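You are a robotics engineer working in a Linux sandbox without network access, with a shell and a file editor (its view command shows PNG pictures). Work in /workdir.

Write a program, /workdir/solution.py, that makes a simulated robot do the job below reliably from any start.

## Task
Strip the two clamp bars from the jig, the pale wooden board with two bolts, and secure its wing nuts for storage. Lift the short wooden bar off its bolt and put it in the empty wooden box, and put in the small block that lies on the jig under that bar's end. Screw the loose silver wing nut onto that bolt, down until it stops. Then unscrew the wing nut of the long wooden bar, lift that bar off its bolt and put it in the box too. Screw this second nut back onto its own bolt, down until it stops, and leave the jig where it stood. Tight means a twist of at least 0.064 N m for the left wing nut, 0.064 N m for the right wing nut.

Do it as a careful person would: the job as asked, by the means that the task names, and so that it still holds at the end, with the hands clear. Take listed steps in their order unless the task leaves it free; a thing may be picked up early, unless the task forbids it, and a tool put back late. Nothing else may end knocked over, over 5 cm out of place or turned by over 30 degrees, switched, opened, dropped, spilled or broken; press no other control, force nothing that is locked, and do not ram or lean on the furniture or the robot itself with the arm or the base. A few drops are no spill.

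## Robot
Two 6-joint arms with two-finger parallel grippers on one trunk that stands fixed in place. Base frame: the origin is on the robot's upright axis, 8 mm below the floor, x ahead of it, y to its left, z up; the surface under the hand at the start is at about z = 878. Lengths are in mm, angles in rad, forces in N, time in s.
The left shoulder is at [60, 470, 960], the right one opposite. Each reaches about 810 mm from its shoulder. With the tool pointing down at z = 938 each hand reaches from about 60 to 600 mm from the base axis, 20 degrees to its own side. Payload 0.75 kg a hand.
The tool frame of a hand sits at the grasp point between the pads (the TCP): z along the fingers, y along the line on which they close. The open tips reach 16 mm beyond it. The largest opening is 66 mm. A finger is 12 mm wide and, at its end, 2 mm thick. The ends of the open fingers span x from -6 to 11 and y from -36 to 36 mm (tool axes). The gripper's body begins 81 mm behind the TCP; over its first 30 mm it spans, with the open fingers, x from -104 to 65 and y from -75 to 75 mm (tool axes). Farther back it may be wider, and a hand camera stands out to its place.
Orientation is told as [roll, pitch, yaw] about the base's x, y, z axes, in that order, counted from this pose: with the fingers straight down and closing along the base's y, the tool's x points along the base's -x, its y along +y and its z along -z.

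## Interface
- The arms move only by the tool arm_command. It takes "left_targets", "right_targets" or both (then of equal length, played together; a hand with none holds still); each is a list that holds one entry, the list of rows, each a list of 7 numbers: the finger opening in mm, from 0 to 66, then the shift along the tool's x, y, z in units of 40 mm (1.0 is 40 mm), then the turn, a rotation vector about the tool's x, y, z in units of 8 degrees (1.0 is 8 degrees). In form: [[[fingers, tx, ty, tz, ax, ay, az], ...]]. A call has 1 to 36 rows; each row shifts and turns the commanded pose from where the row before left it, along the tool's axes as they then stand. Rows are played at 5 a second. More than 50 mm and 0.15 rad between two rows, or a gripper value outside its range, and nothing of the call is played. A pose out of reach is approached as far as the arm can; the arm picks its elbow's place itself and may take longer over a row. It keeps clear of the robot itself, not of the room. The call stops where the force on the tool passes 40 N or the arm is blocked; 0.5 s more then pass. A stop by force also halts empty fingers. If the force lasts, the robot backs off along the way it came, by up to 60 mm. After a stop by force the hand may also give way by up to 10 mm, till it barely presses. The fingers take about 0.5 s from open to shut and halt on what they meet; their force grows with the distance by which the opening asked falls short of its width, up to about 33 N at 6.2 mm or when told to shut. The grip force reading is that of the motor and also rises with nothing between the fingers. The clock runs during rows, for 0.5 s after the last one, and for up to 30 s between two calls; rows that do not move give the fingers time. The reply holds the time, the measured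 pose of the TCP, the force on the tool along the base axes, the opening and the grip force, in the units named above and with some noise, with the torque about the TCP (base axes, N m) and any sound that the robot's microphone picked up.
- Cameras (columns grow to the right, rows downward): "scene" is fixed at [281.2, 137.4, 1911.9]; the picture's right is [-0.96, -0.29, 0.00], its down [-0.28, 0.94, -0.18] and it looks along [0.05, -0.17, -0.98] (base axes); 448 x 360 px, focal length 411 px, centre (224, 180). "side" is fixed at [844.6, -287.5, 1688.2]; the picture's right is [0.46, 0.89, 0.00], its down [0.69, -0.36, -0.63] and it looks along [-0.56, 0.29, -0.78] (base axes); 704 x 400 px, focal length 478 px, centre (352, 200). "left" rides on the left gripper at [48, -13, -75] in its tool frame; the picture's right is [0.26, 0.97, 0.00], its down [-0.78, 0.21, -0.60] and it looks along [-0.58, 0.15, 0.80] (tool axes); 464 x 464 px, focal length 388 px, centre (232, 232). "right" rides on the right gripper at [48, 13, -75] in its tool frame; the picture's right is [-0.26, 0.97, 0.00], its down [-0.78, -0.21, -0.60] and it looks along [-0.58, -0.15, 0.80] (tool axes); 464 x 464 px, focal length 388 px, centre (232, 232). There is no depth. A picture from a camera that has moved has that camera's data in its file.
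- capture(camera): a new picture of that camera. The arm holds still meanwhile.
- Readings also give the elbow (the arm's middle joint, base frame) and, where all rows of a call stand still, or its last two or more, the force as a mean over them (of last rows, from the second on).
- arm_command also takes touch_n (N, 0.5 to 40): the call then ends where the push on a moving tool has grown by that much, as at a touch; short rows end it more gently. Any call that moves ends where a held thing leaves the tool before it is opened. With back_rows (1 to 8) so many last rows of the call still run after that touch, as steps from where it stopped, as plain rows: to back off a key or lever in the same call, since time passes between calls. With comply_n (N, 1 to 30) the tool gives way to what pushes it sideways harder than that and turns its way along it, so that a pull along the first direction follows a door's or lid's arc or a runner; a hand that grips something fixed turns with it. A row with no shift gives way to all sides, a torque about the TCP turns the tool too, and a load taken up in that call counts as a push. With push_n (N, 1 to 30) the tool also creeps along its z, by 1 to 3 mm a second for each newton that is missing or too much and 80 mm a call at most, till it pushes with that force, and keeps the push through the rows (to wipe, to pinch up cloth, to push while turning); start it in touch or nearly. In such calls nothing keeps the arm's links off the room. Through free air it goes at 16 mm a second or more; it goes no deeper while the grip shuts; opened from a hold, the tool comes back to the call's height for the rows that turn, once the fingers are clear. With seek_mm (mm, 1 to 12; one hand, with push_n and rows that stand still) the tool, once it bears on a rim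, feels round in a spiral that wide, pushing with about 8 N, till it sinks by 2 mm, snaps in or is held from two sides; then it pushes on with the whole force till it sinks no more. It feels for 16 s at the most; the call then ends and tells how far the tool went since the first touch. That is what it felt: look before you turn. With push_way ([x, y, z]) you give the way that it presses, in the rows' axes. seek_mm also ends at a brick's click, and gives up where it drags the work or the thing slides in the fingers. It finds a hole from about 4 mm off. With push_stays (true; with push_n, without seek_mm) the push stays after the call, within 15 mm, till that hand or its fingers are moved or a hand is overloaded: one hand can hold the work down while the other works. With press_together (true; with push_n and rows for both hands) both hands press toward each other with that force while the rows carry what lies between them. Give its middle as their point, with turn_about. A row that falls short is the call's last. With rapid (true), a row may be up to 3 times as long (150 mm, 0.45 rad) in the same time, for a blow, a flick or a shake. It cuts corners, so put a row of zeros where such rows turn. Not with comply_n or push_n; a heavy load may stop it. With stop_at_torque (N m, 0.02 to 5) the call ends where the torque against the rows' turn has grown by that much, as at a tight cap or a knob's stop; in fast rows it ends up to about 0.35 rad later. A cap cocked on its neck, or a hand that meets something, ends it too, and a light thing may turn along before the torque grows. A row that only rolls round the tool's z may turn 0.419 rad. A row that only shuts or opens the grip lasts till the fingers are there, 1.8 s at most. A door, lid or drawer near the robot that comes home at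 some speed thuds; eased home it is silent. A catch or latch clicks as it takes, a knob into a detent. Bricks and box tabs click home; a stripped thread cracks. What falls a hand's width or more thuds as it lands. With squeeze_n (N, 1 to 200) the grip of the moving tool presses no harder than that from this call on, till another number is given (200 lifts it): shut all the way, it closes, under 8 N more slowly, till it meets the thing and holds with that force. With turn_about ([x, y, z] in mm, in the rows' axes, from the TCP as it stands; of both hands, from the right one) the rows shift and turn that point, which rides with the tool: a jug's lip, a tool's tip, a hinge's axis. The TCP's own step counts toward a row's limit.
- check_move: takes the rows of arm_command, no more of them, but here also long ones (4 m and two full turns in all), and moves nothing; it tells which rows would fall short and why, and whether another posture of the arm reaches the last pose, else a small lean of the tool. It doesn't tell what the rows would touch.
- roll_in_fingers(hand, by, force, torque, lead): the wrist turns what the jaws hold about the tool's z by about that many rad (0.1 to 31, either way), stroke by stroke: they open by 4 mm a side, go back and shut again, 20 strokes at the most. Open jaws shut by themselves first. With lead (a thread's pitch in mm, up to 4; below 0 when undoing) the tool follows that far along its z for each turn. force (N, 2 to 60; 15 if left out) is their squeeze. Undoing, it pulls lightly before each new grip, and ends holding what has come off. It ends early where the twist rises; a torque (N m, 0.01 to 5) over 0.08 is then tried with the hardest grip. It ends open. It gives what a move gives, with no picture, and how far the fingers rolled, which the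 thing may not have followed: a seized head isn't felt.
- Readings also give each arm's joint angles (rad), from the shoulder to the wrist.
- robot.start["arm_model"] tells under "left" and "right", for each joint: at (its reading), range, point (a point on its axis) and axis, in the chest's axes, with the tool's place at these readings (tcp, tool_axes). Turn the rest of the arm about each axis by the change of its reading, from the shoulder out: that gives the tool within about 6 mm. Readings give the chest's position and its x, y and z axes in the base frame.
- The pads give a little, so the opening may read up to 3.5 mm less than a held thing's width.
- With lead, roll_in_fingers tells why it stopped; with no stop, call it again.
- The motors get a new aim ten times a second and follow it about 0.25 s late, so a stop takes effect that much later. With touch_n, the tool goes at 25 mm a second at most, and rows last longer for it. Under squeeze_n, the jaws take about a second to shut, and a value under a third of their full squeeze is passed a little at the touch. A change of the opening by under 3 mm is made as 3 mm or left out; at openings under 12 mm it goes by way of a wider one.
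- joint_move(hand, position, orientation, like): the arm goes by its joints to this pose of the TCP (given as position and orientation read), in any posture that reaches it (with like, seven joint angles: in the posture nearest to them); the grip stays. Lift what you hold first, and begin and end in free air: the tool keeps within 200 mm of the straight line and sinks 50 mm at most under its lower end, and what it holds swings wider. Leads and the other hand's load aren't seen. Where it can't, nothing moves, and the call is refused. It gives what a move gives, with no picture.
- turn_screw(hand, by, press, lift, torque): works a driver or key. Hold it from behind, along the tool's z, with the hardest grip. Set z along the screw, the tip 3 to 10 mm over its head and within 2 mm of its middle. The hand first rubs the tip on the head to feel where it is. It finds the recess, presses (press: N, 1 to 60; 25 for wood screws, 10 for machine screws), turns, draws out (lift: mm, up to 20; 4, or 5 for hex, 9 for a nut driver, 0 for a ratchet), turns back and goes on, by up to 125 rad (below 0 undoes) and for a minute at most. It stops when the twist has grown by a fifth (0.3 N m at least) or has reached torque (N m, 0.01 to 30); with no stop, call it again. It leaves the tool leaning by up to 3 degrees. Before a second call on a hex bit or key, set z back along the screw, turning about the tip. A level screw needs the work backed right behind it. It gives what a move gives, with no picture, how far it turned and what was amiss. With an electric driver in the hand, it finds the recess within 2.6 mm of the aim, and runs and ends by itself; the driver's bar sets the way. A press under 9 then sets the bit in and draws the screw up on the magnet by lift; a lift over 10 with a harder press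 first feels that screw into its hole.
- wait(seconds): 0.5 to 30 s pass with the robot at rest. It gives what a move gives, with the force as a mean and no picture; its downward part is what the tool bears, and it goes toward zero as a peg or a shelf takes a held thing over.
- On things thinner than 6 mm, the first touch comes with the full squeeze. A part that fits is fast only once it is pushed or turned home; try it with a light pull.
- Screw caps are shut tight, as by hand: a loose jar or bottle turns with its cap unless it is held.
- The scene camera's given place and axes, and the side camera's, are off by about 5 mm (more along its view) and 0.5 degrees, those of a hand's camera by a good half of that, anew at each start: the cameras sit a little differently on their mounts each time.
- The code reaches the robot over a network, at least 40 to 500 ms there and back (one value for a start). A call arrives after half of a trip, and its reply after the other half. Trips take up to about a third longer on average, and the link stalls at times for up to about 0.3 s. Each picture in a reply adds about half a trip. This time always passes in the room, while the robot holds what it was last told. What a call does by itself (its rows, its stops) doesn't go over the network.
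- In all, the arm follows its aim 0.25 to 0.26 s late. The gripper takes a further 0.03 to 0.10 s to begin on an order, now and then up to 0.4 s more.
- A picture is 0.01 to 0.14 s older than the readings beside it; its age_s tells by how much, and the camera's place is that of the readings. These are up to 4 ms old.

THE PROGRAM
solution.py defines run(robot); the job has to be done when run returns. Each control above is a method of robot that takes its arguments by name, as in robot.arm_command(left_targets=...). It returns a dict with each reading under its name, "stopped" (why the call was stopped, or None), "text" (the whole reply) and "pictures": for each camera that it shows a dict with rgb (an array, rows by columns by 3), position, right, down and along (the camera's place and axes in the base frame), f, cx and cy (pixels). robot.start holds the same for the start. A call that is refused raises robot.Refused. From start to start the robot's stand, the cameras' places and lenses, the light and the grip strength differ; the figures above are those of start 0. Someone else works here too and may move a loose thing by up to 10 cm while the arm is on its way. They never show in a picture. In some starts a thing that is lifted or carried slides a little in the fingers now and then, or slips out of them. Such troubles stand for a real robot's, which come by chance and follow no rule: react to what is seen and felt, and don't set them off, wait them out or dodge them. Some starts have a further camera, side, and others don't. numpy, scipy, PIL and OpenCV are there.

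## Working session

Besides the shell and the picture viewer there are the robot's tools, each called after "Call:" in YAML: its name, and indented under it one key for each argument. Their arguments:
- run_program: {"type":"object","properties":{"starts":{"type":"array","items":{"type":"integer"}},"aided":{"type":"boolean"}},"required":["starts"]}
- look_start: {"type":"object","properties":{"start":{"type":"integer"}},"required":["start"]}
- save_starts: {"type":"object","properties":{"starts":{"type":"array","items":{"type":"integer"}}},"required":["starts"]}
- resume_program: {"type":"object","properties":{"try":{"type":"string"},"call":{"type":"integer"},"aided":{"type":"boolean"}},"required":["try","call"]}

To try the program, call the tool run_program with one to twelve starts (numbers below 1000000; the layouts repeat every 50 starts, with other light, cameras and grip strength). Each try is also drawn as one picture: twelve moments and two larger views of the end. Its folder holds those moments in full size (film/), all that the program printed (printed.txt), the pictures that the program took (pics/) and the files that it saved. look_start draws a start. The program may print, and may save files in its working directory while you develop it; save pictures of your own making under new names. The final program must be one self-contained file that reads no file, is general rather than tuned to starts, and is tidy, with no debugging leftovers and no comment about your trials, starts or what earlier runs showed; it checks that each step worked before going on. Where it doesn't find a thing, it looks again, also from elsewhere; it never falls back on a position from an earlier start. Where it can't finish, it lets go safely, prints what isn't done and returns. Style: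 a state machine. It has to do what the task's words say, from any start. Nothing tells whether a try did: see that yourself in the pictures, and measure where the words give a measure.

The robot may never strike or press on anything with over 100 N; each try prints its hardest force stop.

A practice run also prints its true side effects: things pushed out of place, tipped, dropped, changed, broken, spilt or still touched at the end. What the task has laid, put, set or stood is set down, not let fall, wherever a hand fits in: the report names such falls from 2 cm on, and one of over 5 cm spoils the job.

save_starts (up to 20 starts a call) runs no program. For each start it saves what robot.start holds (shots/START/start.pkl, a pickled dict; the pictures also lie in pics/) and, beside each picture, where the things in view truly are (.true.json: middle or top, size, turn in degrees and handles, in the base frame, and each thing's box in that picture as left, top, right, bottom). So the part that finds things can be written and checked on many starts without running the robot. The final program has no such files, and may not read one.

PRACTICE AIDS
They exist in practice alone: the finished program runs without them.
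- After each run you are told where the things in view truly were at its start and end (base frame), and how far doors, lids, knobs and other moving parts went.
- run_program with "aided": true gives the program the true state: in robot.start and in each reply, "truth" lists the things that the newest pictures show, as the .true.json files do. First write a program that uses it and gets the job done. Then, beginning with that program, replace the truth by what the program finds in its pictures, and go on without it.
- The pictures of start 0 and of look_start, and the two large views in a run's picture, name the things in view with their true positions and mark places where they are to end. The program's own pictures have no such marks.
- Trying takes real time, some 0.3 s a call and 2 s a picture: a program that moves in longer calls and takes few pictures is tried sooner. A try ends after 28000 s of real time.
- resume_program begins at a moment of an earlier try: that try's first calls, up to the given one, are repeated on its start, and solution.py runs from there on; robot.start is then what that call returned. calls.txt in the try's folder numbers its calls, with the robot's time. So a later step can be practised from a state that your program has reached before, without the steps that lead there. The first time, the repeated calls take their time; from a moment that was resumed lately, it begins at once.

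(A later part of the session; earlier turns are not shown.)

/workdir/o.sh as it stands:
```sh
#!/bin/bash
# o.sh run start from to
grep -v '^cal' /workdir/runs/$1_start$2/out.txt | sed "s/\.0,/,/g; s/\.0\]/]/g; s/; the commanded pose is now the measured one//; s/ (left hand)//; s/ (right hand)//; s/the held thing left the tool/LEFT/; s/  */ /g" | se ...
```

Call:
run_program:
  starts: [3,30,11,16]
  aided: true

```text
start 3: the program ran to its end; ended at 351 s after 164 calls; force stops 0; side effects: jig was pushed out of place; hold down was dragged, not carried; picture: runs/016_start3/film.png
truly, at the start (base frame, mm): short hold-down bar middle [323.0, 41.0, 897.0], turned -31.0 degrees; kit box top [361.0, -155.0, 868.0], turned -90.0 degrees; heel block middle [337.0, 15.0, 886.0], turned -60.0 degrees; small parts jig middle [339.0, 175.0, 897.0], turned -90.0 degrees; long hold-down bar middle [331.0, 143.0, 885.0], turned -36.0 degrees; left wing nut middle [333.0, 140.0, 913.0], turned -90.0 degrees; kit box middle [361.0, -155.0, 893.0], turned -90.0 degrees; right wing nut middle [231.0, -55.0, 871.0], turned -90.0 degrees; pine offcut middle [505.0, -226.0, 870.0], turned -125.0 degrees; pine offcut middle [511.0, -271.0, 870.0], turned -9.0 degrees; pine offcut middle [502.0, -316.0, 870.0], turned -133.0 degrees
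truly, at the end (base frame, mm): short hold-down bar middle [420.0, 116.0, 897.0], turned 49.0 degrees; kit box top [361.0, -155.0, 868.0], turned -90.0 degrees; heel block middle [448.0, 126.0, 886.0], turned 22.0 degrees; small parts jig middle [289.0, 151.0, 897.0], turned -8.0 degrees; long hold-down bar middle [320.0, 139.0, 885.0], turned 45.0 degrees; left wing nut middle [323.0, 137.0, 941.0], turned -133.0 degrees; right wing nut middle [231.0, -55.0, 871.0], turned -90.0 degrees; kit box middle [361.0, -155.0, 893.0], turned -90.0 degrees; pine offcut middle [502.0, -316.0, 870.0], turned -133.0 degrees; pine offcut middle [511.0, -271.0, 870.0], turned -9.0 degrees; sanding block middle [510.0, -496.0, 878.0], turned -82.0 degrees; pine offcut middle [505.0, -226.0, 870.0], turned -125.0 degrees; table insert middle [662.0, 24.0, 858.0], turned -90.0 degrees

start 30: the program ran to its end; ended at 1001 s after 484 calls; force stops 1, the hardest at 46 N; side effects: jig was pushed out of place; hold down is still touched; wing nut is still touched; picture: runs/016_start30/film.png
truly, at the start (base frame, mm): short hold-down bar middle [387.0, 101.0, 904.0], turned -25.0 degrees; kit box top [448.0, -90.0, 875.0], turned -84.0 degrees; heel block middle [404.0, 77.0, 894.0], turned -53.0 degrees; small parts jig middle [388.0, 236.0, 905.0], turned -84.0 degrees; long hold-down bar middle [384.0, 203.0, 892.0], turned -30.0 degrees; left wing nut middle [386.0, 201.0, 921.0], turned -84.0 degrees; right wing nut middle [307.0, -5.0, 878.0], turned -84.0 degrees; kit box middle [448.0, -90.0, 900.0], turned -84.0 degrees; pine offcut middle [599.0, -143.0, 878.0], turned -119.0 degrees; pine offcut middle [610.0, -187.0, 878.0], turned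 -2.0 degrees; pine offcut middle [606.0, -233.0, 878.0], turned -127.0 degrees
truly, at the end (base frame, mm): short hold-down bar middle [413.0, 102.0, 978.0], turned -49.0 degrees; kit box top [446.0, -94.0, 875.0], turned -84.0 degrees; heel block middle [420.0, 71.0, 967.0], turned -76.0 degrees; small parts jig middle [457.0, 230.0, 982.0], turned -102.0 degrees; long hold-down bar middle [443.0, 198.0, 968.0], turned -11.0 degrees; left wing nut middle [444.0, 197.0, 992.0], turned -15.0 degrees; right wing nut middle [307.0, -5.0, 878.0], turned -84.0 degrees; kit box middle [446.0, -94.0, 900.0], turned -84.0 degrees; table insert middle [726.0, 123.0, 865.0], turned -84.0 degrees; pine offcut middle [599.0, -143.0, 878.0], turned -119.0 degrees; shortest gable log middle [825.0, 134.0, 880.0], turned -84.0 degrees; sanding block middle [635.0, -411.0, 885.0], turned -76.0 degrees; pine offcut middle [606.0, -233.0, 878.0], turned -127.0 degrees; pine offcut middle [610.0, -187.0, 878.0], turned -2.0 degrees; short gable log middle [859.0, 146.0, 878.0], turned -84.0 degrees

start 11: the program ran to its end; ended at 1048 s after 497 calls; force stops 0; side effects: hold down was dragged, not carried; hold down was dragged, not carried; picture: runs/016_start11/film.png
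truly, at the start (base frame, mm): short hold-down bar middle [366.0, -13.0, 897.0], turned -29.0 degrees; kit box top [411.0, -208.0, 868.0], turned -88.0 degrees; heel block middle [381.0, -39.0, 886.0], turned -58.0 degrees; small parts jig middle [378.0, 121.0, 898.0], turned -88.0 degrees; long hold-down bar middle [371.0, 89.0, 885.0], turned -34.0 degrees; left wing nut middle [373.0, 86.0, 914.0], turned -88.0 degrees; right wing nut middle [278.0, -112.0, 871.0], turned -88.0 degrees; kit box middle [411.0, -208.0, 893.0], turned -88.0 degrees; pine offcut middle [558.0, -274.0, 870.0], turned -123.0 degrees; pine offcut middle [565.0, -318.0, 870.0], turned -7.0 degrees; pine offcut middle [558.0, -364.0, 870.0], turned -132.0 degrees
truly, at the end (base frame, mm): short hold-down bar middle [363.0, -29.0, 897.0], turned -36.0 degrees; kit box top [414.0, -215.0, 868.0], turned -87.0 degrees; heel block middle [374.0, -58.0, 886.0], turned -70.0 degrees; small parts jig middle [383.0, 104.0, 898.0], turned -92.0 degrees; long hold-down bar middle [376.0, 71.0, 885.0], turned -28.0 degrees; left wing nut middle [377.0, 70.0, 906.0], turned -157.0 degrees; right wing nut middle [278.0, -112.0, 871.0], turned -88.0 degrees; kit box middle [414.0, -215.0, 893.0], turned -87.0 degrees; table insert middle [706.0, -19.0, 858.0], turned -88.0 degrees; pine offcut middle [558.0, -364.0, 870.0], turned -132.0 degrees; pine offcut middle [565.0, -318.0, 870.0], turned -7.0 degrees; pine offcut middle [558.0, -274.0, 870.0], turned -123.0 degrees; sanding block middle [572.0, -543.0, 878.0], turned -80.0 degrees

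start 16: the program ran to its end; ended at 393 s after 172 calls; force stops 0; side effects: hold down was dragged, not carried; picture: runs/016_start16/film.png
truly, at the start (base frame, mm): short hold-down bar middle [384.0, -57.0, 900.0], turned -35.0 degrees; kit box top [411.0, -256.0, 870.0], turned -93.0 degrees; heel block middle [397.0, -84.0, 889.0], turned -63.0 degrees; small parts jig middle [408.0, 75.0, 900.0], turned -94.0 degrees; long hold-down bar middle [399.0, 44.0, 887.0], turned -40.0 degrees; left wing nut middle [400.0, 41.0, 916.0], turned -94.0 degrees; right wing nut middle [287.0, -148.0, 874.0], turned -93.0 degrees; kit box middle [411.0, -256.0, 895.0], turned -93.0 degrees; pine offcut middle [551.0, -334.0, 873.0], turned -129.0 degrees; pine offcut middle [553.0, -383.0, 875.0], turned -12.0 degrees; pine offcut middle [542.0, -424.0, 873.0], turned -137.0 degrees
truly, at the end (base frame, mm): short hold-down bar middle [415.0, -50.0, 900.0], turned -14.0 degrees; kit box top [411.0, -256.0, 870.0], turned -93.0 degrees; heel block middle [437.0, -70.0, 889.0], turned -41.0 degrees; small parts jig middle [386.0, 82.0, 900.0], turned -71.0 degrees; long hold-down bar middle [389.0, 49.0, 887.0], turned -17.0 degrees; left wing nut middle [402.0, 106.0, 892.0], turned 44.0 degrees; right wing nut middle [287.0, -148.0, 874.0], turned -93.0 degrees; kit box middle [411.0, -256.0, 895.0], turned -93.0 degrees; pine offcut middle [542.0, -424.0, 873.0], turned -137.0 degrees; pine offcut middle [553.0, -383.0, 875.0], turned -12.0 degrees; pine offcut middle [551.0, -334.0, 873.0], turned -129.0 degrees; table insert middle [721.0, -94.0, 861.0], turned -93.0 degrees; sanding block middle [540.0, -604.0, 880.0], turned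 -85.0 degrees
```

```bash
cd /workdir; ./o.sh 016 3 1 110 120
```

```text
2 13 h 27.0>26.4 T27 r0 t5 [ 2.4 0.3 61.9] [] jig 0,0,0 y0 t5 0.62 s0.8 0.44 s0.7 0.13 s0.8
D 447.5229916494295
3 13 h 26.4>26.8 T27 r0 t5 [ 2.3 0.3 61.9] [] jig 0,0,0 y0 t5 0.43 s0.7 0.13 s0.8
4 30 h 27.7>27.5 T28 r245 t5 [-0.5 0.8 5.4] [15.4, 15.4, 15.4, 15.4] jig -1,0,0 y0 t5 0.43 s0.6 0.12 s0.8
5 48 h 28.5>28.7 T29 r155 t5 [ 0.8 0. 10.6] [25.6, 25.3, 25.3, 25.3] jig -2,1,0 y0 t5 0.45 s0.6 0.10 s0.8
6 58 h 29.7>29.7 T30 r64 t5 [-0.1 0.2 10.5] [15.4, 15.4] jig -3,1,0 y0 t5 0.47 s0.6 0.10 s0.8
7 68 h 30.6>30.5 T31 r332 t5 [ 0.2 0.8 10.1] [25, 25] jig -3,1,0 y0 t5 0.42 s0.6 0.10 s0.8
8 79 h 31.5>31.4 T32 r241 t5 [ 0.2 0.4 10.1] [15.4, 15.4] jig -3,2,0 y0 t5 0.44 s0.5 0.09 s0.8
9 89 h 32.4>32.6 T33 r150 t5 [-0.3 -0.9 9.9] [25, 25] jig -4,3,0 y0 t5 0.48 s0.6 0.09 s0.8
10 99 h 33.5>33.4 T34 r62 t5 [-0.1 -0.4 9.8] [15.4, 15.4] jig -4,2,0 y0 t5 0.45 s0.6 0.10 s0.8
11 109 h 34.4>34.3 T35 r332 t5 [-0.5 -0.3 9.3] [25, 25] jig -4,2,0 y0 t5 0.49 s0.6 0.10 s0.7
12 119 h 35.3>35.0 T36 r244 t5 [0.1 0.4 9.4] [15.4, 15.4] jig -4,2,0 y0 t5 0.51 s0.6 0.10 s0.8
13 129 h 36.0>36.2 T37 r151 t5 [ 0.1 -0. 8.6] [25, 24.6] jig -4,2,0 y0 t5 0.48 s0.6 0.10 s0.8
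14 139 h 37.2>37.3 T38 r61 t5 [-0.4 0.4 8.3] [15.4, 15.4] jig -4,2,0 y0 t5 0.46 s0.6 0.09 s0.8
15 149 h 38.3>38.0 T39 r330 t5 [0.4 0. 7.8] [24.6, 24.6] jig -4,2,0 y0 t5 0.49 s0.7 0.09 s0.8
16 158 h 39.0>39.1 T40 r241 t5 [-0.3 -0.2 7.8] [15.4, 15.4] jig -5,2,0 y1 t5 0.47 s0.5 0.09 s0.8
17 168 h 40.1>39.8 T41 r145 t5 [-0.3 -0.7 8.5] [24.6, 24.3] jig -9,3,0 y7 t5 0.50 s0.7 0.08 s0.8
18 178 h 40.7>40.7 T42 r56 t5 [-0.5 -0.2 8.5] [15.4, 15.4] jig -9,2,0 y7 t5 0.50 s0.6 0.08 s0.8
19 187 h 41.7>41.6 T43 r325 t5 [0.2 0.3 7.9] [24.6, 24.6] jig -9,2,0 y7 t5 0.52 s0.7 0.08 s0.8
20 197 h 42.6>42.8 T44 r237 t5 [-0.1 0.7 8. ] [15.4, 15.4] jig -9,2,0 y7 t5 0.55 s0.6 0.08 s0.8
21 207 h 43.7>43.7 T44 r143 t5 [-0.1 -0.1 7.6] [24.6, 24.3] jig -10,2,0 y8 t5 0.54 s0.7 0.08 s0.8
22 217 h 44.6>44.2 T45 r53 t5 [-0.9 0.5 7.9] [15.4, 15.4] jig -11,2,0 y8 t5 0.52 s0.6 0.08 s0.7
23 227 h 45.2>45.7 T46 r321 t5 [-0.1 0.2 6.7] [24.3, 24.3] jig -11,2,0 y9 t5 0.54 s0.7 0.07 s0.7
24 237 h 46.6>46.8 T47 r232 t5 [-0.1 0.4 6.9] [15.4, 15.4] jig -11,2,0 y9 t5 0.52 s0.6 0.07 s0.8
25 246 h 47.7>47.8 T48 r141 t5 [0. 0.1 6.7] [24.3, 24.3] jig -11,3,0 y9 t5 0.54 s0.7 0.07 s0.7
26 256 h 48.7>48.4 T49 r54 t5 [-0.6 -0. 7.3] [15.4, 15.4] jig -11,3,0 y9 t5 0.53 s0.6 0.08 s0.8
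27 265 h 49.4>49.7 T50 r322 t5 [-0. -0.2 7.5] [24.3, 24.3] jig -12,2,0 y10 t5 0.55 s0.7 0.08 s0.8
28 275 h 50.7>50.6 T51 r232 t5 [0.2 0.2 7.3] [15.7, 15.4] jig -12,2,0 y10 t5 0.54 s0.6 0.08 s0.8
29 286 h 51.5>51.4 T52 r140 t5 [-0.1 -0.1 6.7] [24.3, 24.3] jig -13,2,0 y11 t5 0.54 s0.7 0.07 s0.7
30 299 h 52.0>51.4 T53 r320 t5 [-0.9 0.5 19.3] [28.2, 28.2] jig -14,2,0 y11 t5 0.52 s0.7 0.11 s0.5
31 307 h 52.1>52.3 T53 r139 t5 [ 0.1 0.5 18.8] [28.2, 28.2] jig -15,2,0 y11 t5 0.55 s0.7 0.11 s0.5
32 315 h 52.9>52.9 T54 r318 t5 [-1. 0.7 18.6] [28.2, 28.2] jig -15,2,0 y11 t5 0.53 s0.7 0.11 s0.5
33 324 h 53.5>53.3 T55 r138 t5 [-0.7 -0.6 18.4] [28.2, 28.2] jig -15,2,0 y11 t5 0.52 s0.7 0.11 s0.5
34 332 h 54.0>53.7 T55 r317 t5 [-0.6 -0.6 18.2] [28.2, 28.2] jig -14,2,0 y11 t5 0.53 s0.7 0.11 s0.5
35 341 h 54.3>53.5 T55 r138 t5 [-1.7 0.4 18.4] [25.9, 25.6] jig -14,2,0 y11 t5 0.51 s0.7 0.11 s0.5
36 351 h 54.2>54.4 T55 r235 t5 [-2.3 -1.2 17.6] [28.2, 27.2] jig -50,-24,0 y82 t5 m0.47 s0.59 v1.00 ; m0.08 s0.40 v0.32
Traceback (most recent call last):
 File "solution.py", line 958, in run
 try: main(Spy(robot))
 ~~~~^^^^^^^^^^^^
 File "solution.py", line 977, in main
 T.centre(SHALLOW,1.5); T.line_up(1.6,np.pi); T.shut(); d=T.turn(max(-np.pi,-SPIN-a.spin),0)[0]; T.turn_back(d); T.look(
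 ~~~~~~^^
 File "solution.py", line 841, in look
 raise Setback(f"the {self.nut.name} is not where it should be on its bolt")
<run_path>.Setback: the left wing nut is not where it should be on its bolt
```

```bash
cd /workdir; ls; ls src dev; cat o.sh mkx.sh; wc -l src/*.py dev/hx.py dev/x7.py
```

```text
dev
mkx.sh
o.sh
pics
runs
shots
solution.py
src
start0
dev:
ba.py
base0.py
base1.py
chk.py
data.py
e1.py
e2.py
e3.py
e4.py
e5.py
eng.py
f1.py
fingers.pkl
hx.py
jigfit.pkl
kin.py
lag.py
ld.py
m1.py
m2.py
m3.py
m4.py
m5.py
m6.py
m7.py
m8.py
m9.py
mont.py
nutfit.pkl
reach.py
reach2.py
summ.py
t1.py
vis0.py
vw.py
x0.py
x1.py
x2.py
x3.py
x4.py
x5.py
x6.py
x7.py

src:
a_geom.py
b_shape.py
c_see.py
d_arm.py
e_bench.py
g_nuts.py
#!/bin/bash
# o.sh run start from to
grep -v '^cal' /workdir/runs/$1_start$2/out.txt | sed "s/\.0,/,/g; s/\.0\]/]/g; s/; the commanded pose is now the measured one//; s/ (left hand)//; s/ (right hand)//; s/the held thing left the tool/LEFT/; s/  */ /g" | sed -n "${3:-1},${4:-40}p" | cut -c1-${5:-170}
#!/bin/bash
cd /workdir; cat src/[a-z]_*[a-z].py dev/hx.py "$@" > solution.py
   65 src/a_geom.py
  158 src/b_shape.py
  210 src/c_see.py
  285 src/d_arm.py
   93 src/e_bench.py
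  107 src/g_nuts.py
   42 dev/hx.py
   35 dev/x7.py
  995 total
```

```bash
cd /workdir; cat src/a_geom.py src/b_shape.py
```

```text
import cv2
import numpy as np
from scipy.ndimage import map_coordinates
from scipy.spatial import ConvexHull
from scipy.spatial.transform import Rotation

# ---------------------------------------------------------------- geometry
# Lengths are in mm and angles in rad. A pose is a 4 x 4 matrix.

UP = np.array([0.0, 0.0, 1.0])


def unit(vector):
    return vector / np.maximum(np.linalg.norm(vector, axis=-1, keepdims=True), 1e-12)


def wrap(angle, period=2 * np.pi):
    return (angle + period / 2) % period - period / 2


def turn(vector):
    return Rotation.from_rotvec(vector).as_matrix()


def turn_vector(rotation):
    return Rotation.from_matrix(rotation).as_rotvec()


def pose(place=(0, 0, 0), rotation=None):
    matrix = np.eye(4)
    matrix[:3, 3] = place
    if rotation is not None:
        matrix[:3, :3] = rotation
    return matrix


def flat_pose(x, y, z, yaw=0.0):
    return pose((x, y, z), turn(UP * yaw))


def inverse(matrix):
    return pose(-matrix[:3, :3].T @ matrix[:3, 3], matrix[:3, :3].T)


def apply(matrix, points):
    return np.asarray(points, float) @ np.swapaxes(matrix[..., :3, :3], -1, -2) + (
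        matrix[:3, 3] if matrix.ndim == 2 else matrix[:, None, :3, 3])


def heading(matrix):
    return np.arctan2(matrix[1, 0], matrix[0, 0])


def nudged(matrix, steps):
    """The pose after a step (shift, turn about its origin) in base axes; steps may be a stack."""
    steps = np.asarray(steps, float)
    result = np.tile(matrix, steps.shape[:-1] + (1, 1))
    result[..., :3, :3] = turn(steps[..., 3:]) @ matrix[:3, :3]
    result[..., :3, 3] += steps[..., :3]
    return result


def step_between(start, end):
    return np.r_[end[:3, 3] - start[:3, 3], turn_vector(end[:3, :3] @ start[:3, :3].T)]


# ---------------------------------------------------------------- shapes

class Solid:
    """A convex part of a thing, with the edges by which a camera can know it.

    brightness is +1 where the part is brighter than what lies around it, -1 where darker and
    0 where either may be. With rim only the edges of its top count.
    """

    def __init__(self, corners, brightness=0, rim=False):
        self.corners = np.asarray(corners, float)
        self.brightness, self.rim = brightness, rim
        hull = ConvexHull(self.corners)
        self.planes = np.unique(hull.equations.round(6), axis=0)
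        ends, normals = [], []
        for face, neighbours in enumerate(hull.neighbors):
            for corner, other in enumerate(neighbours):
                pair = hull.equations[[face, other], :3]
                wanted = not rim or pair[:, 2].max() > 0.9
                if wanted and other > face and pair[0] @ pair[1] < 0.9995:
                    ends.append(np.delete(hull.simplices[face], corner))
                    normals.append(pair[np.argsort(pair[:, 2])])
        self.ends = np.array(ends, int).reshape(-1, 2)
        self.normals = np.array(normals).reshape(-1, 2, 3)
        self.sharp = (self.normals[:, 0] * self.normals[:, 1]).sum(1) < 0.6

    def shifted(self, shift):
        return Solid(self.corners + shift, self.brightness, self.rim)

    def edges_seen(self, eye):
        facing = (self.normals * (eye - self.corners[self.ends[:, 0]])[:, None]).sum(2) > 0
        return np.flatnonzero((facing[:, 0] != facing[:, 1]) | (facing.all(1) & self.sharp))

    def hides(self, points, eye):
        near = points @ self.planes[:, :3].T + self.planes[:, 3] + 0.05
        rate = (eye - points) @ self.planes[:, :3].T
        crossing = -near / np.where(abs(rate) < 1e-9, 1e-9, rate)
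        enter = np.where(rate < 0, crossing, 0).max(1).clip(0)
        leave = np.where(rate >= 0, crossing, 1).min(1).clip(max=1)
        return enter < leave


class Strokes:
    """Edges that are given one by one: start, end, and the way out of the part that they bound."""

    def __init__(self, strokes, brightness):
        strokes = np.asarray(strokes, float)
        self.corners = strokes[:, :2].reshape(-1, 3)
        self.ends = np.arange(len(self.corners)).reshape(-1, 2)
        self.normals = strokes[:, 2:]
        self.brightness = brightness

    def edges_seen(self, eye):
        return range(len(self.ends))

    def hides(self, points, eye):
        return np.zeros(len(points), bool)


def cuboid(centre, size):
    signs = np.array([[x, y, z] for x in (-1, 1) for y in (-1, 1) for z in (-1, 1)])
    return np.asarray(centre, float) + signs * np.asarray(size) / 2


def lathed(profile, centre=(0, 0, 0), sides=20):
    angles = np.arange(sides) * 2 * np.pi / sides
    return np.array([[radius * np.cos(a), radius * np.sin(a), z]
                     for radius, z in profile for a in angles]) + centre


class Outline:
    """Points along the edges of a thing that can be seen from one place, in the thing's frame."""

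    def __init__(self, solids, eye, spacing, others=()):
        rows = []
        for number, solid in enumerate(solids):
            for edge in solid.edges_seen(eye):
                first, last = solid.ends[edge]
                start, end = solid.corners[first], solid.corners[last]
                span = np.linalg.norm(np.cross(end - start, unit(eye - start)))
                count = max(1, round(span / spacing))
                for share in (np.arange(count) + 0.5) / count:
                    rows.append([*(start + share * (end - start)), *unit(end - start),
                                 *solid.normals[edge, 0], solid.brightness, min(1, span / spacing),
                                 number, first, last, share])
        rows = np.array(rows).reshape(-1, 15)
        for solid in solids:
            rows = rows[~solid.hides(rows[:, :3], eye)]
        for relation, other in others:
            for solid in other:
                rows = rows[~solid.hides(apply(relation, rows[:, :3]), apply(relation, eye))]
        self.rows = rows
        self.points, self.tangents, outward = rows[:, :3], rows[:, 3:6], rows[:, 6:9]
        self.tangents *= np.sign((np.cross(self.tangents, outward) * (self.points - eye)).sum(1))[:, None]
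        self.brightness, self.weights = rows[:, 9], rows[:, 10]


# The jig's frame lies in the middle of the board's top: x away from the robot, y to its left.
# The board rests on its near edge and on a runner, so it slopes.
BOARD_SIZE = np.array([185.0, 356.0, 9.0])
BOARD_ON_TABLE = pose((0, 0, 16.8), turn([0, -np.radians(4.6), 0]))
BOLTS = {"left": np.array([-4.6, -34.7, 0.0]), "right": np.array([-18.0, -132.8, 0.0])}
BOLT_HEIGHT, PITCH = 54.9, 1.27
BOARD = Solid(cuboid((0, 0, -BOARD_SIZE[2] / 2), BOARD_SIZE), brightness=1, rim=True)
BOLT_SHAPES = {side: Solid(lathed([(3.17, 0), (3.17, BOLT_HEIGHT - 0.9), (2.3, BOLT_HEIGHT)], foot))
               for side, foot in BOLTS.items()}
JIG_SHAPE = [BOARD, *BOLT_SHAPES.values()]
JIG_FROM_BOLT = {side: [part.shifted(-foot - UP * BOLT_HEIGHT) for part in JIG_SHAPE] for side, foot in BOLTS.items()}

# The frames of the loose things lie in the middle of their undersides.
BOX_SIZE, BOX_WALL, BOX_FLOOR = np.array([140.0, 240.0, 60.0]), 7.0, 5.0
BOX_SHAPE = [Solid(cuboid(np.r_[side * (BOX_SIZE[:2] - BOX_WALL) / 2, BOX_SIZE[2] / 2],
                          np.where(np.r_[side, 0] == 0, BOX_SIZE, BOX_WALL)), brightness=1, rim=True)
             for side in np.array([(1, 0), (-1, 0), (0, 1), (0, -1)])]
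SHORT_BAR_SIZE = np.array([104.8, 27.0, 12.0])
LONG_BAR_SIZE = np.array([171.5, 27.0, 12.0])
BLOCK_SIZE = np.array([36.0, 21.0, 14.0])
NUT_SIZE = np.array([29.4, 17.4, 16.0])
WING = [(6.1, 1.5), (10.4, 4.1), (14.7, 11.4), (14.4, 14.5), (13.3, 15.9), (10.0, 14.9), (4.8, 8.6)]
NUT_SHAPE = [Solid(lathed([(8.7, 0.6), (8.7, 1.4)]), rim=True), Solid(lathed([(6.5, 1.4), (4.55, 8.5)]))] + [
    Solid([(side * radius, y, z) for radius, z in WING for y in (-1.0, 1.0)]) for side in (-1, 1)]
BORE = lathed([(3.1, 8.5)], sides=12)
NUT_BORE = Strokes(np.stack([BORE, np.roll(BORE, 1, 0), BORE * (1, 1, 0)], 1), brightness=-1)


def slab(size):
    return [Solid(cuboid((0, 0, size[2] / 2), size))]


# The gripper, in the tool's frame.
FINGERTIP = 16.0


def finger_edges(opening):
    strokes = []
    for side in (-1, 1):
        back, front, outer = (np.array([x, side * (opening / 2 + y), FINGERTIP])
                              for x, y in ((-1.7, 0.05), (8.0, 0.0), (8.05, 2.35)))
        inner_way, outer_way = np.array([-0.364, side * 0.101, -1]), np.array([0.204, side * 0.429, -1])
        strokes += [(back + (1.4, 0, 0), front - (1.4, 0, 0), (0, -side, 0)),
                    (back + 1.5 * inner_way, back + 45 * inner_way, (0, -side, 0)),
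                    (outer + 1.5 * outer_way, outer + 22 * outer_way, (1, side, 1))]
    return [Strokes(strokes, brightness=-1)]


def finger_bodies(opening):
    blade = [(-2.7, -1, 17), (9, -1, 17), (9, 3.4, 17), (-28, 5.5, -55), (24, 5.5, -55), (24, 34, -55), (-28, 34, -55)]
    root = [(14, 10, -8), (28, 4, -40), (30, 40, -30), (0, 40, -30)]
    return [(np.array(part) + (0, opening / 2, 0)) * (1, side, 1) for side in (-1, 1) for part in (blade, root)]


def camera_mount(side):
    mirror = 1 if side == "right" else -1
    axes = np.array([[-0.2565 * mirror, 0.9665, 0], [-0.7757, -0.205 * mirror, -0.5968],
                     [-0.577, -0.1535 * mirror, 0.802]]).T
    return pose((48, 13 * mirror, -75), Rotation.from_matrix(axes).as_matrix())
```

```bash
cd /workdir; cat src/c_see.py
```

```text
# ---------------------------------------------------------------- pictures

class Picture:
    """One picture, the camera's pose in the base frame, and the edges that it shows."""

    BINS = 16

    def __init__(self, shot):
        self.rgb = shot["rgb"].astype(np.float32)
        self.focus = shot["f"]
        self.centre = np.array([shot["cx"], shot["cy"]]) - 0.5
        self.size = np.array(self.rgb.shape[1::-1])
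        axes = np.array([shot["right"], shot["down"], shot["along"]]).T
        self.camera = pose(shot["position"], Rotation.from_matrix(axes).as_matrix())
        self.covered = np.zeros(self.rgb.shape[:2], np.uint8)
        self.smooth = cv2.GaussianBlur(self.rgb, (0, 0), 0.8)
        self.grey = self.smooth.mean(2)
        self.level = cv2.GaussianBlur(self.grey, (0, 0), 2.5) + 20
        self.maps = {}

    def project(self, points):
        local = apply(inverse(self.camera), points)
        return local[..., :2] / np.maximum(local[..., 2:], 1.0) * self.focus + self.centre

    def cover(self, corners):
        """Marks the part of the picture that a convex body hides."""
        hull = cv2.convexHull(self.project(corners).clip(-4000, 4000).astype(np.int32))
        cv2.fillConvexPoly(self.covered, hull, 1)
        self.maps = {}

    def shows(self, pixels, bare=True):
        inside = ((pixels >= 3) & (pixels <= self.size - 4)).all(-1)
        if not bare:
            return inside
        cells = np.clip(pixels + 0.5, 0, self.size - 1).astype(int)
        return inside & (self.covered[cells[..., 1], cells[..., 0]] == 0)

    def edge_maps(self, contrast, spread):
        """How much like an edge each pixel is, for each direction, signed and then unsigned."""
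        if (contrast, 0) not in self.maps:
            dx, dy = (cv2.Scharr(self.grey, cv2.CV_32F, *d) / 32 / self.level for d in ((1, 0), (0, 1)))
            power = dx ** 2 + dy ** 2 + 1e-12
            strength = power / (power + contrast ** 2) * (self.covered == 0)
            signed = []
            for angle in np.arange(self.BINS) * 2 * np.pi / self.BINS:
                match = np.maximum(-(dx * np.cos(angle) + dy * np.sin(angle)), 0) ** 2 / power
                signed.append(cv2.GaussianBlur((strength * match ** 4).astype(np.float32), (0, 0), 0.7))
            half = self.BINS // 2
            self.maps[contrast, 0] = np.array(signed + [signed[k] + signed[k + half] for k in range(half)])
        if (contrast, spread) not in self.maps:
            disc = cv2.getStructuringElement(cv2.MORPH_ELLIPSE, (2 * spread + 1,) * 2)
            self.maps[contrast, spread] = np.array([cv2.GaussianBlur(cv2.dilate(layer, disc), (0, 0), spread / 2)
                                                    for layer in self.maps[contrast, 0]])
        return self.maps[contrast, spread]

    def trace(self, outline, poses):
        """Where the outline falls in the picture, and the outward normals there."""
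        pixels = self.project(apply(poses, outline.points))
        along = unit(self.project(apply(poses, outline.points + 0.1 * outline.tangents)) - pixels)
        return pixels, np.stack([-along[..., 1], along[..., 0]], -1)

    def score(self, outline, poses, contrast, spread):
        """How well the outline lies on edges of the picture, for each of the poses."""
        maps = self.edge_maps(contrast, spread)
        pixels, normals = self.trace(outline, poses)
        bins = np.rint(np.arctan2(normals[..., 1], normals[..., 0]) * self.BINS / (2 * np.pi)).astype(int)
        half = self.BINS // 2
        bins = np.where(outline.brightness == 0, self.BINS + bins % half,
                        (bins + half * (outline.brightness < 0)) % self.BINS)
        cells = np.clip(pixels + 0.5, 0, self.size - 1).astype(int)
        values = np.where(self.shows(pixels), maps[bins, cells[..., 1], cells[..., 0]] - 0.12, 0)
        return values @ outline.weights / outline.weights.sum()

    def nearest_edges(self, pixels, normals, brightness, reach):
        """How far along each normal an edge lies, and its contrast."""
        steps = np.arange(-reach - 1, reach + 1.01, 0.5)
        along = np.stack([-normals[:, 1], normals[:, 0]], 1)
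        grid = (pixels[:, None, None] + normals[:, None, None] * steps[None, :, None, None]
                + along[:, None, None] * np.array([-1.0, 0.0, 1.0])[None, None, :, None])
        profile = map_coordinates(self.grey, [grid[..., 1], grid[..., 0]], order=1, mode="nearest").mean(2)
        slope = profile[:, :-2] - profile[:, 2:]
        slope = np.where(brightness[:, None] == 0, abs(slope), slope * brightness[:, None])
        before, middle, after = slope[:, :-2], slope[:, 1:-1], slope[:, 2:]
        peaks = np.where((middle >= before) & (middle > after), middle, 0).clip(0)
        best = (np.sqrt(peaks) * np.exp(-0.5 * (steps[2:-2] / reach) ** 2 * 2)).argmax(1)
        row = np.arange(len(best)), best
        bend = np.minimum(before[row] - 2 * middle[row] + after[row], -1e-6)
        offsets = steps[2:-2][best] + np.clip((before[row] - after[row]) / (2 * bend), -1, 1) / 2
        level = map_coordinates(self.level, [pixels[:, 1], pixels[:, 0]], order=1, mode="nearest")
        return offsets, peaks[row] / level * self.shows(pixels)


class Fit:
    """Lays a shape on the edges of a picture, starting from a guess of its pose.

    doubt holds the ways in which the guess may be off, one step of usual size per column.
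    others lists (pose, solids) of things that may stand in front.
    """

    def __init__(self, picture, solids, guess, doubt, contrast, others=(), spacing=4.0):
        self.picture, self.solids, self.guess, self.doubt = picture, solids, guess, doubt
        self.contrast, self.others, self.spacing = contrast, others, spacing
        self.state = np.zeros(doubt.shape[1])
        self.pose = guess
        self.support = self.seen = self.merit = 0.0

    def poses(self, states):
        return nudged(self.guess, states @ self.doubt.T)

    def outline(self, spacing):
        eye = apply(inverse(self.pose), self.picture.camera[:3, 3])
        return Outline(self.solids, eye, spacing * np.linalg.norm(eye) / self.picture.focus,
                       [(inverse(place) @ self.pose, solids) for place, solids in self.others])

    def slopes(self, outline):
        pixels, normals = self.picture.trace(outline, self.pose)
        moved = self.picture.project(apply(self.poses(self.state + 1e-3 * np.eye(len(self.state))), outline.points))
        return pixels, normals, (((moved - pixels) * normals).sum(2) / 1e-3).T

    def search(self, spreads=(8, 5, 3, 2, 1), samples=1200):
        """Tries many poses, from coarse to fine, and keeps the best."""
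        outline = self.outline(2 * self.spacing)
        if len(outline.points) < 6:
            return self
        random = np.random.default_rng(0)
        pixels, _, slopes = self.slopes(outline)
        slopes = slopes[self.picture.shows(pixels)]
        size = len(self.state)
        states = random.normal(size=(2 * samples, size)) * 1.2
        for spread in spreads:
            merits = self.picture.score(outline, self.poses(states), self.contrast, spread)
            merits -= 0.004 * (states ** 2).sum(1)
            order = np.argsort(-merits)
            best = states[order[:samples // 30]]
            grip = slopes.T @ slopes / max(len(slopes), 1) / (0.6 * spread) ** 2 + 4 * np.eye(size)
            jitter = random.normal(size=(samples, size)) @ np.linalg.cholesky(np.linalg.inv(grip)).T
            states = np.vstack([best, best[random.integers(len(best), size=samples)] + jitter])
        self.state = best[0]
        self.pose = self.poses(self.state)
        return self

    def polish(self, reaches=(3, 2, 1.5), noise=1.0):
        """Brings the pose to a fraction of a pixel, and judges how well the picture bears it out."""
        for reach in reaches:
            outline = self.outline(self.spacing)
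            if len(outline.points) < 6:
                return self
            pixels, normals, slopes = self.slopes(outline)
            offsets, contrasts = self.picture.nearest_edges(pixels, normals, outline.brightness, reach)
            trust = outline.weights * contrasts ** 2 / (contrasts ** 2 + self.contrast ** 2)
            change = np.zeros(len(self.state))
            for _ in range(4):
                misses = offsets - slopes @ change
                weights = trust / (1 + (3 * misses / reach) ** 2) / noise ** 2
                stiffness = slopes.T @ (slopes * weights[:, None]) + np.eye(len(change))
                change = np.linalg.solve(stiffness, slopes.T @ (weights * offsets) - self.state)
            self.state = self.state + change
            self.pose = self.poses(self.state)
        shown = outline.weights * self.picture.shows(pixels)
        self.seen = shown.sum() / outline.weights.sum()
        self.support = (trust * (abs(misses) < 1.0)).sum() / max(shown.sum(), 1.0)
        self.merit = self.picture.score(outline, self.pose[None], self.contrast, 1)[0]
        self.spread = self.doubt @ np.linalg.inv(stiffness) @ self.doubt.T
        self.matches = outline, pixels + normals * offsets[:, None], normals, trust
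        return self


def doubt_about(guess, shifts, turns, frame=None):
    """Steps for a Fit: shifts along, and turns about, the axes of a frame (the guess's own if none)."""
    frame = guess if frame is None else frame
    axes = frame[:3, :3]
    steps = np.zeros((6, 6))
    steps[:3, :3] = axes * shifts
    steps[3:, 3:] = axes * turns
    steps[:3, 3:] = np.cross(steps[3:, 3:].T, guess[:3, 3] - frame[:3, 3]).T
    return steps


def sweep(picture, solids, candidates, shifts, turns, contrast, spread, others=(), keep=5, spacing=4.0):
    """Fits a shape that may lie anywhere. candidates holds one stack of poses for each way it may be turned."""
    ranked = []
    for poses in candidates:
        poses = poses[picture.shows(picture.project(poses[:, :3, 3]), bare=False)]
        if len(poses):
            outline = Fit(picture, solids, poses[len(poses) // 2], np.eye(6), contrast).outline(2 * spacing)
            scores = np.concatenate([picture.score(outline, part, contrast, spread)
                                     for part in np.array_split(poses, len(poses) // 2000 + 1)])
            ranked += [(scores[k], poses[k]) for k in np.argsort(-scores)[:10 * keep]]
    fits = []
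    for _, guess in sorted(ranked, key=lambda entry: -entry[0]):
        steps = [abs(step_between(fit.guess, guess)) for fit in fits]
        if all(step[:3].max() > 2.5 * max(shifts) or step[5] > 3 * turns[2] for step in steps):
            fit = Fit(picture, solids, guess, doubt_about(guess, shifts, turns), contrast, others, spacing)
            fits.append(fit.search([s for s in (5, 3, 2, 1) if s <= spread], 400).polish())
            if len(fits) == keep:
                break
    return sorted(fits, key=lambda fit: -fit.merit)


def grid(frame, xs, ys, yaws, zs=(0.0,), base=np.eye(4)):
    """Candidates for a sweep, on a grid in a frame."""
    places = np.stack(np.meshgrid(xs, ys, zs), -1).reshape(-1, 3)
    stacks = []
    for yaw in yaws:
        poses = np.tile(flat_pose(0, 0, 0, yaw), (len(places), 1, 1))
        poses[:, :3, 3] = places
        stacks.append(frame @ poses @ base)
    return stacks
```

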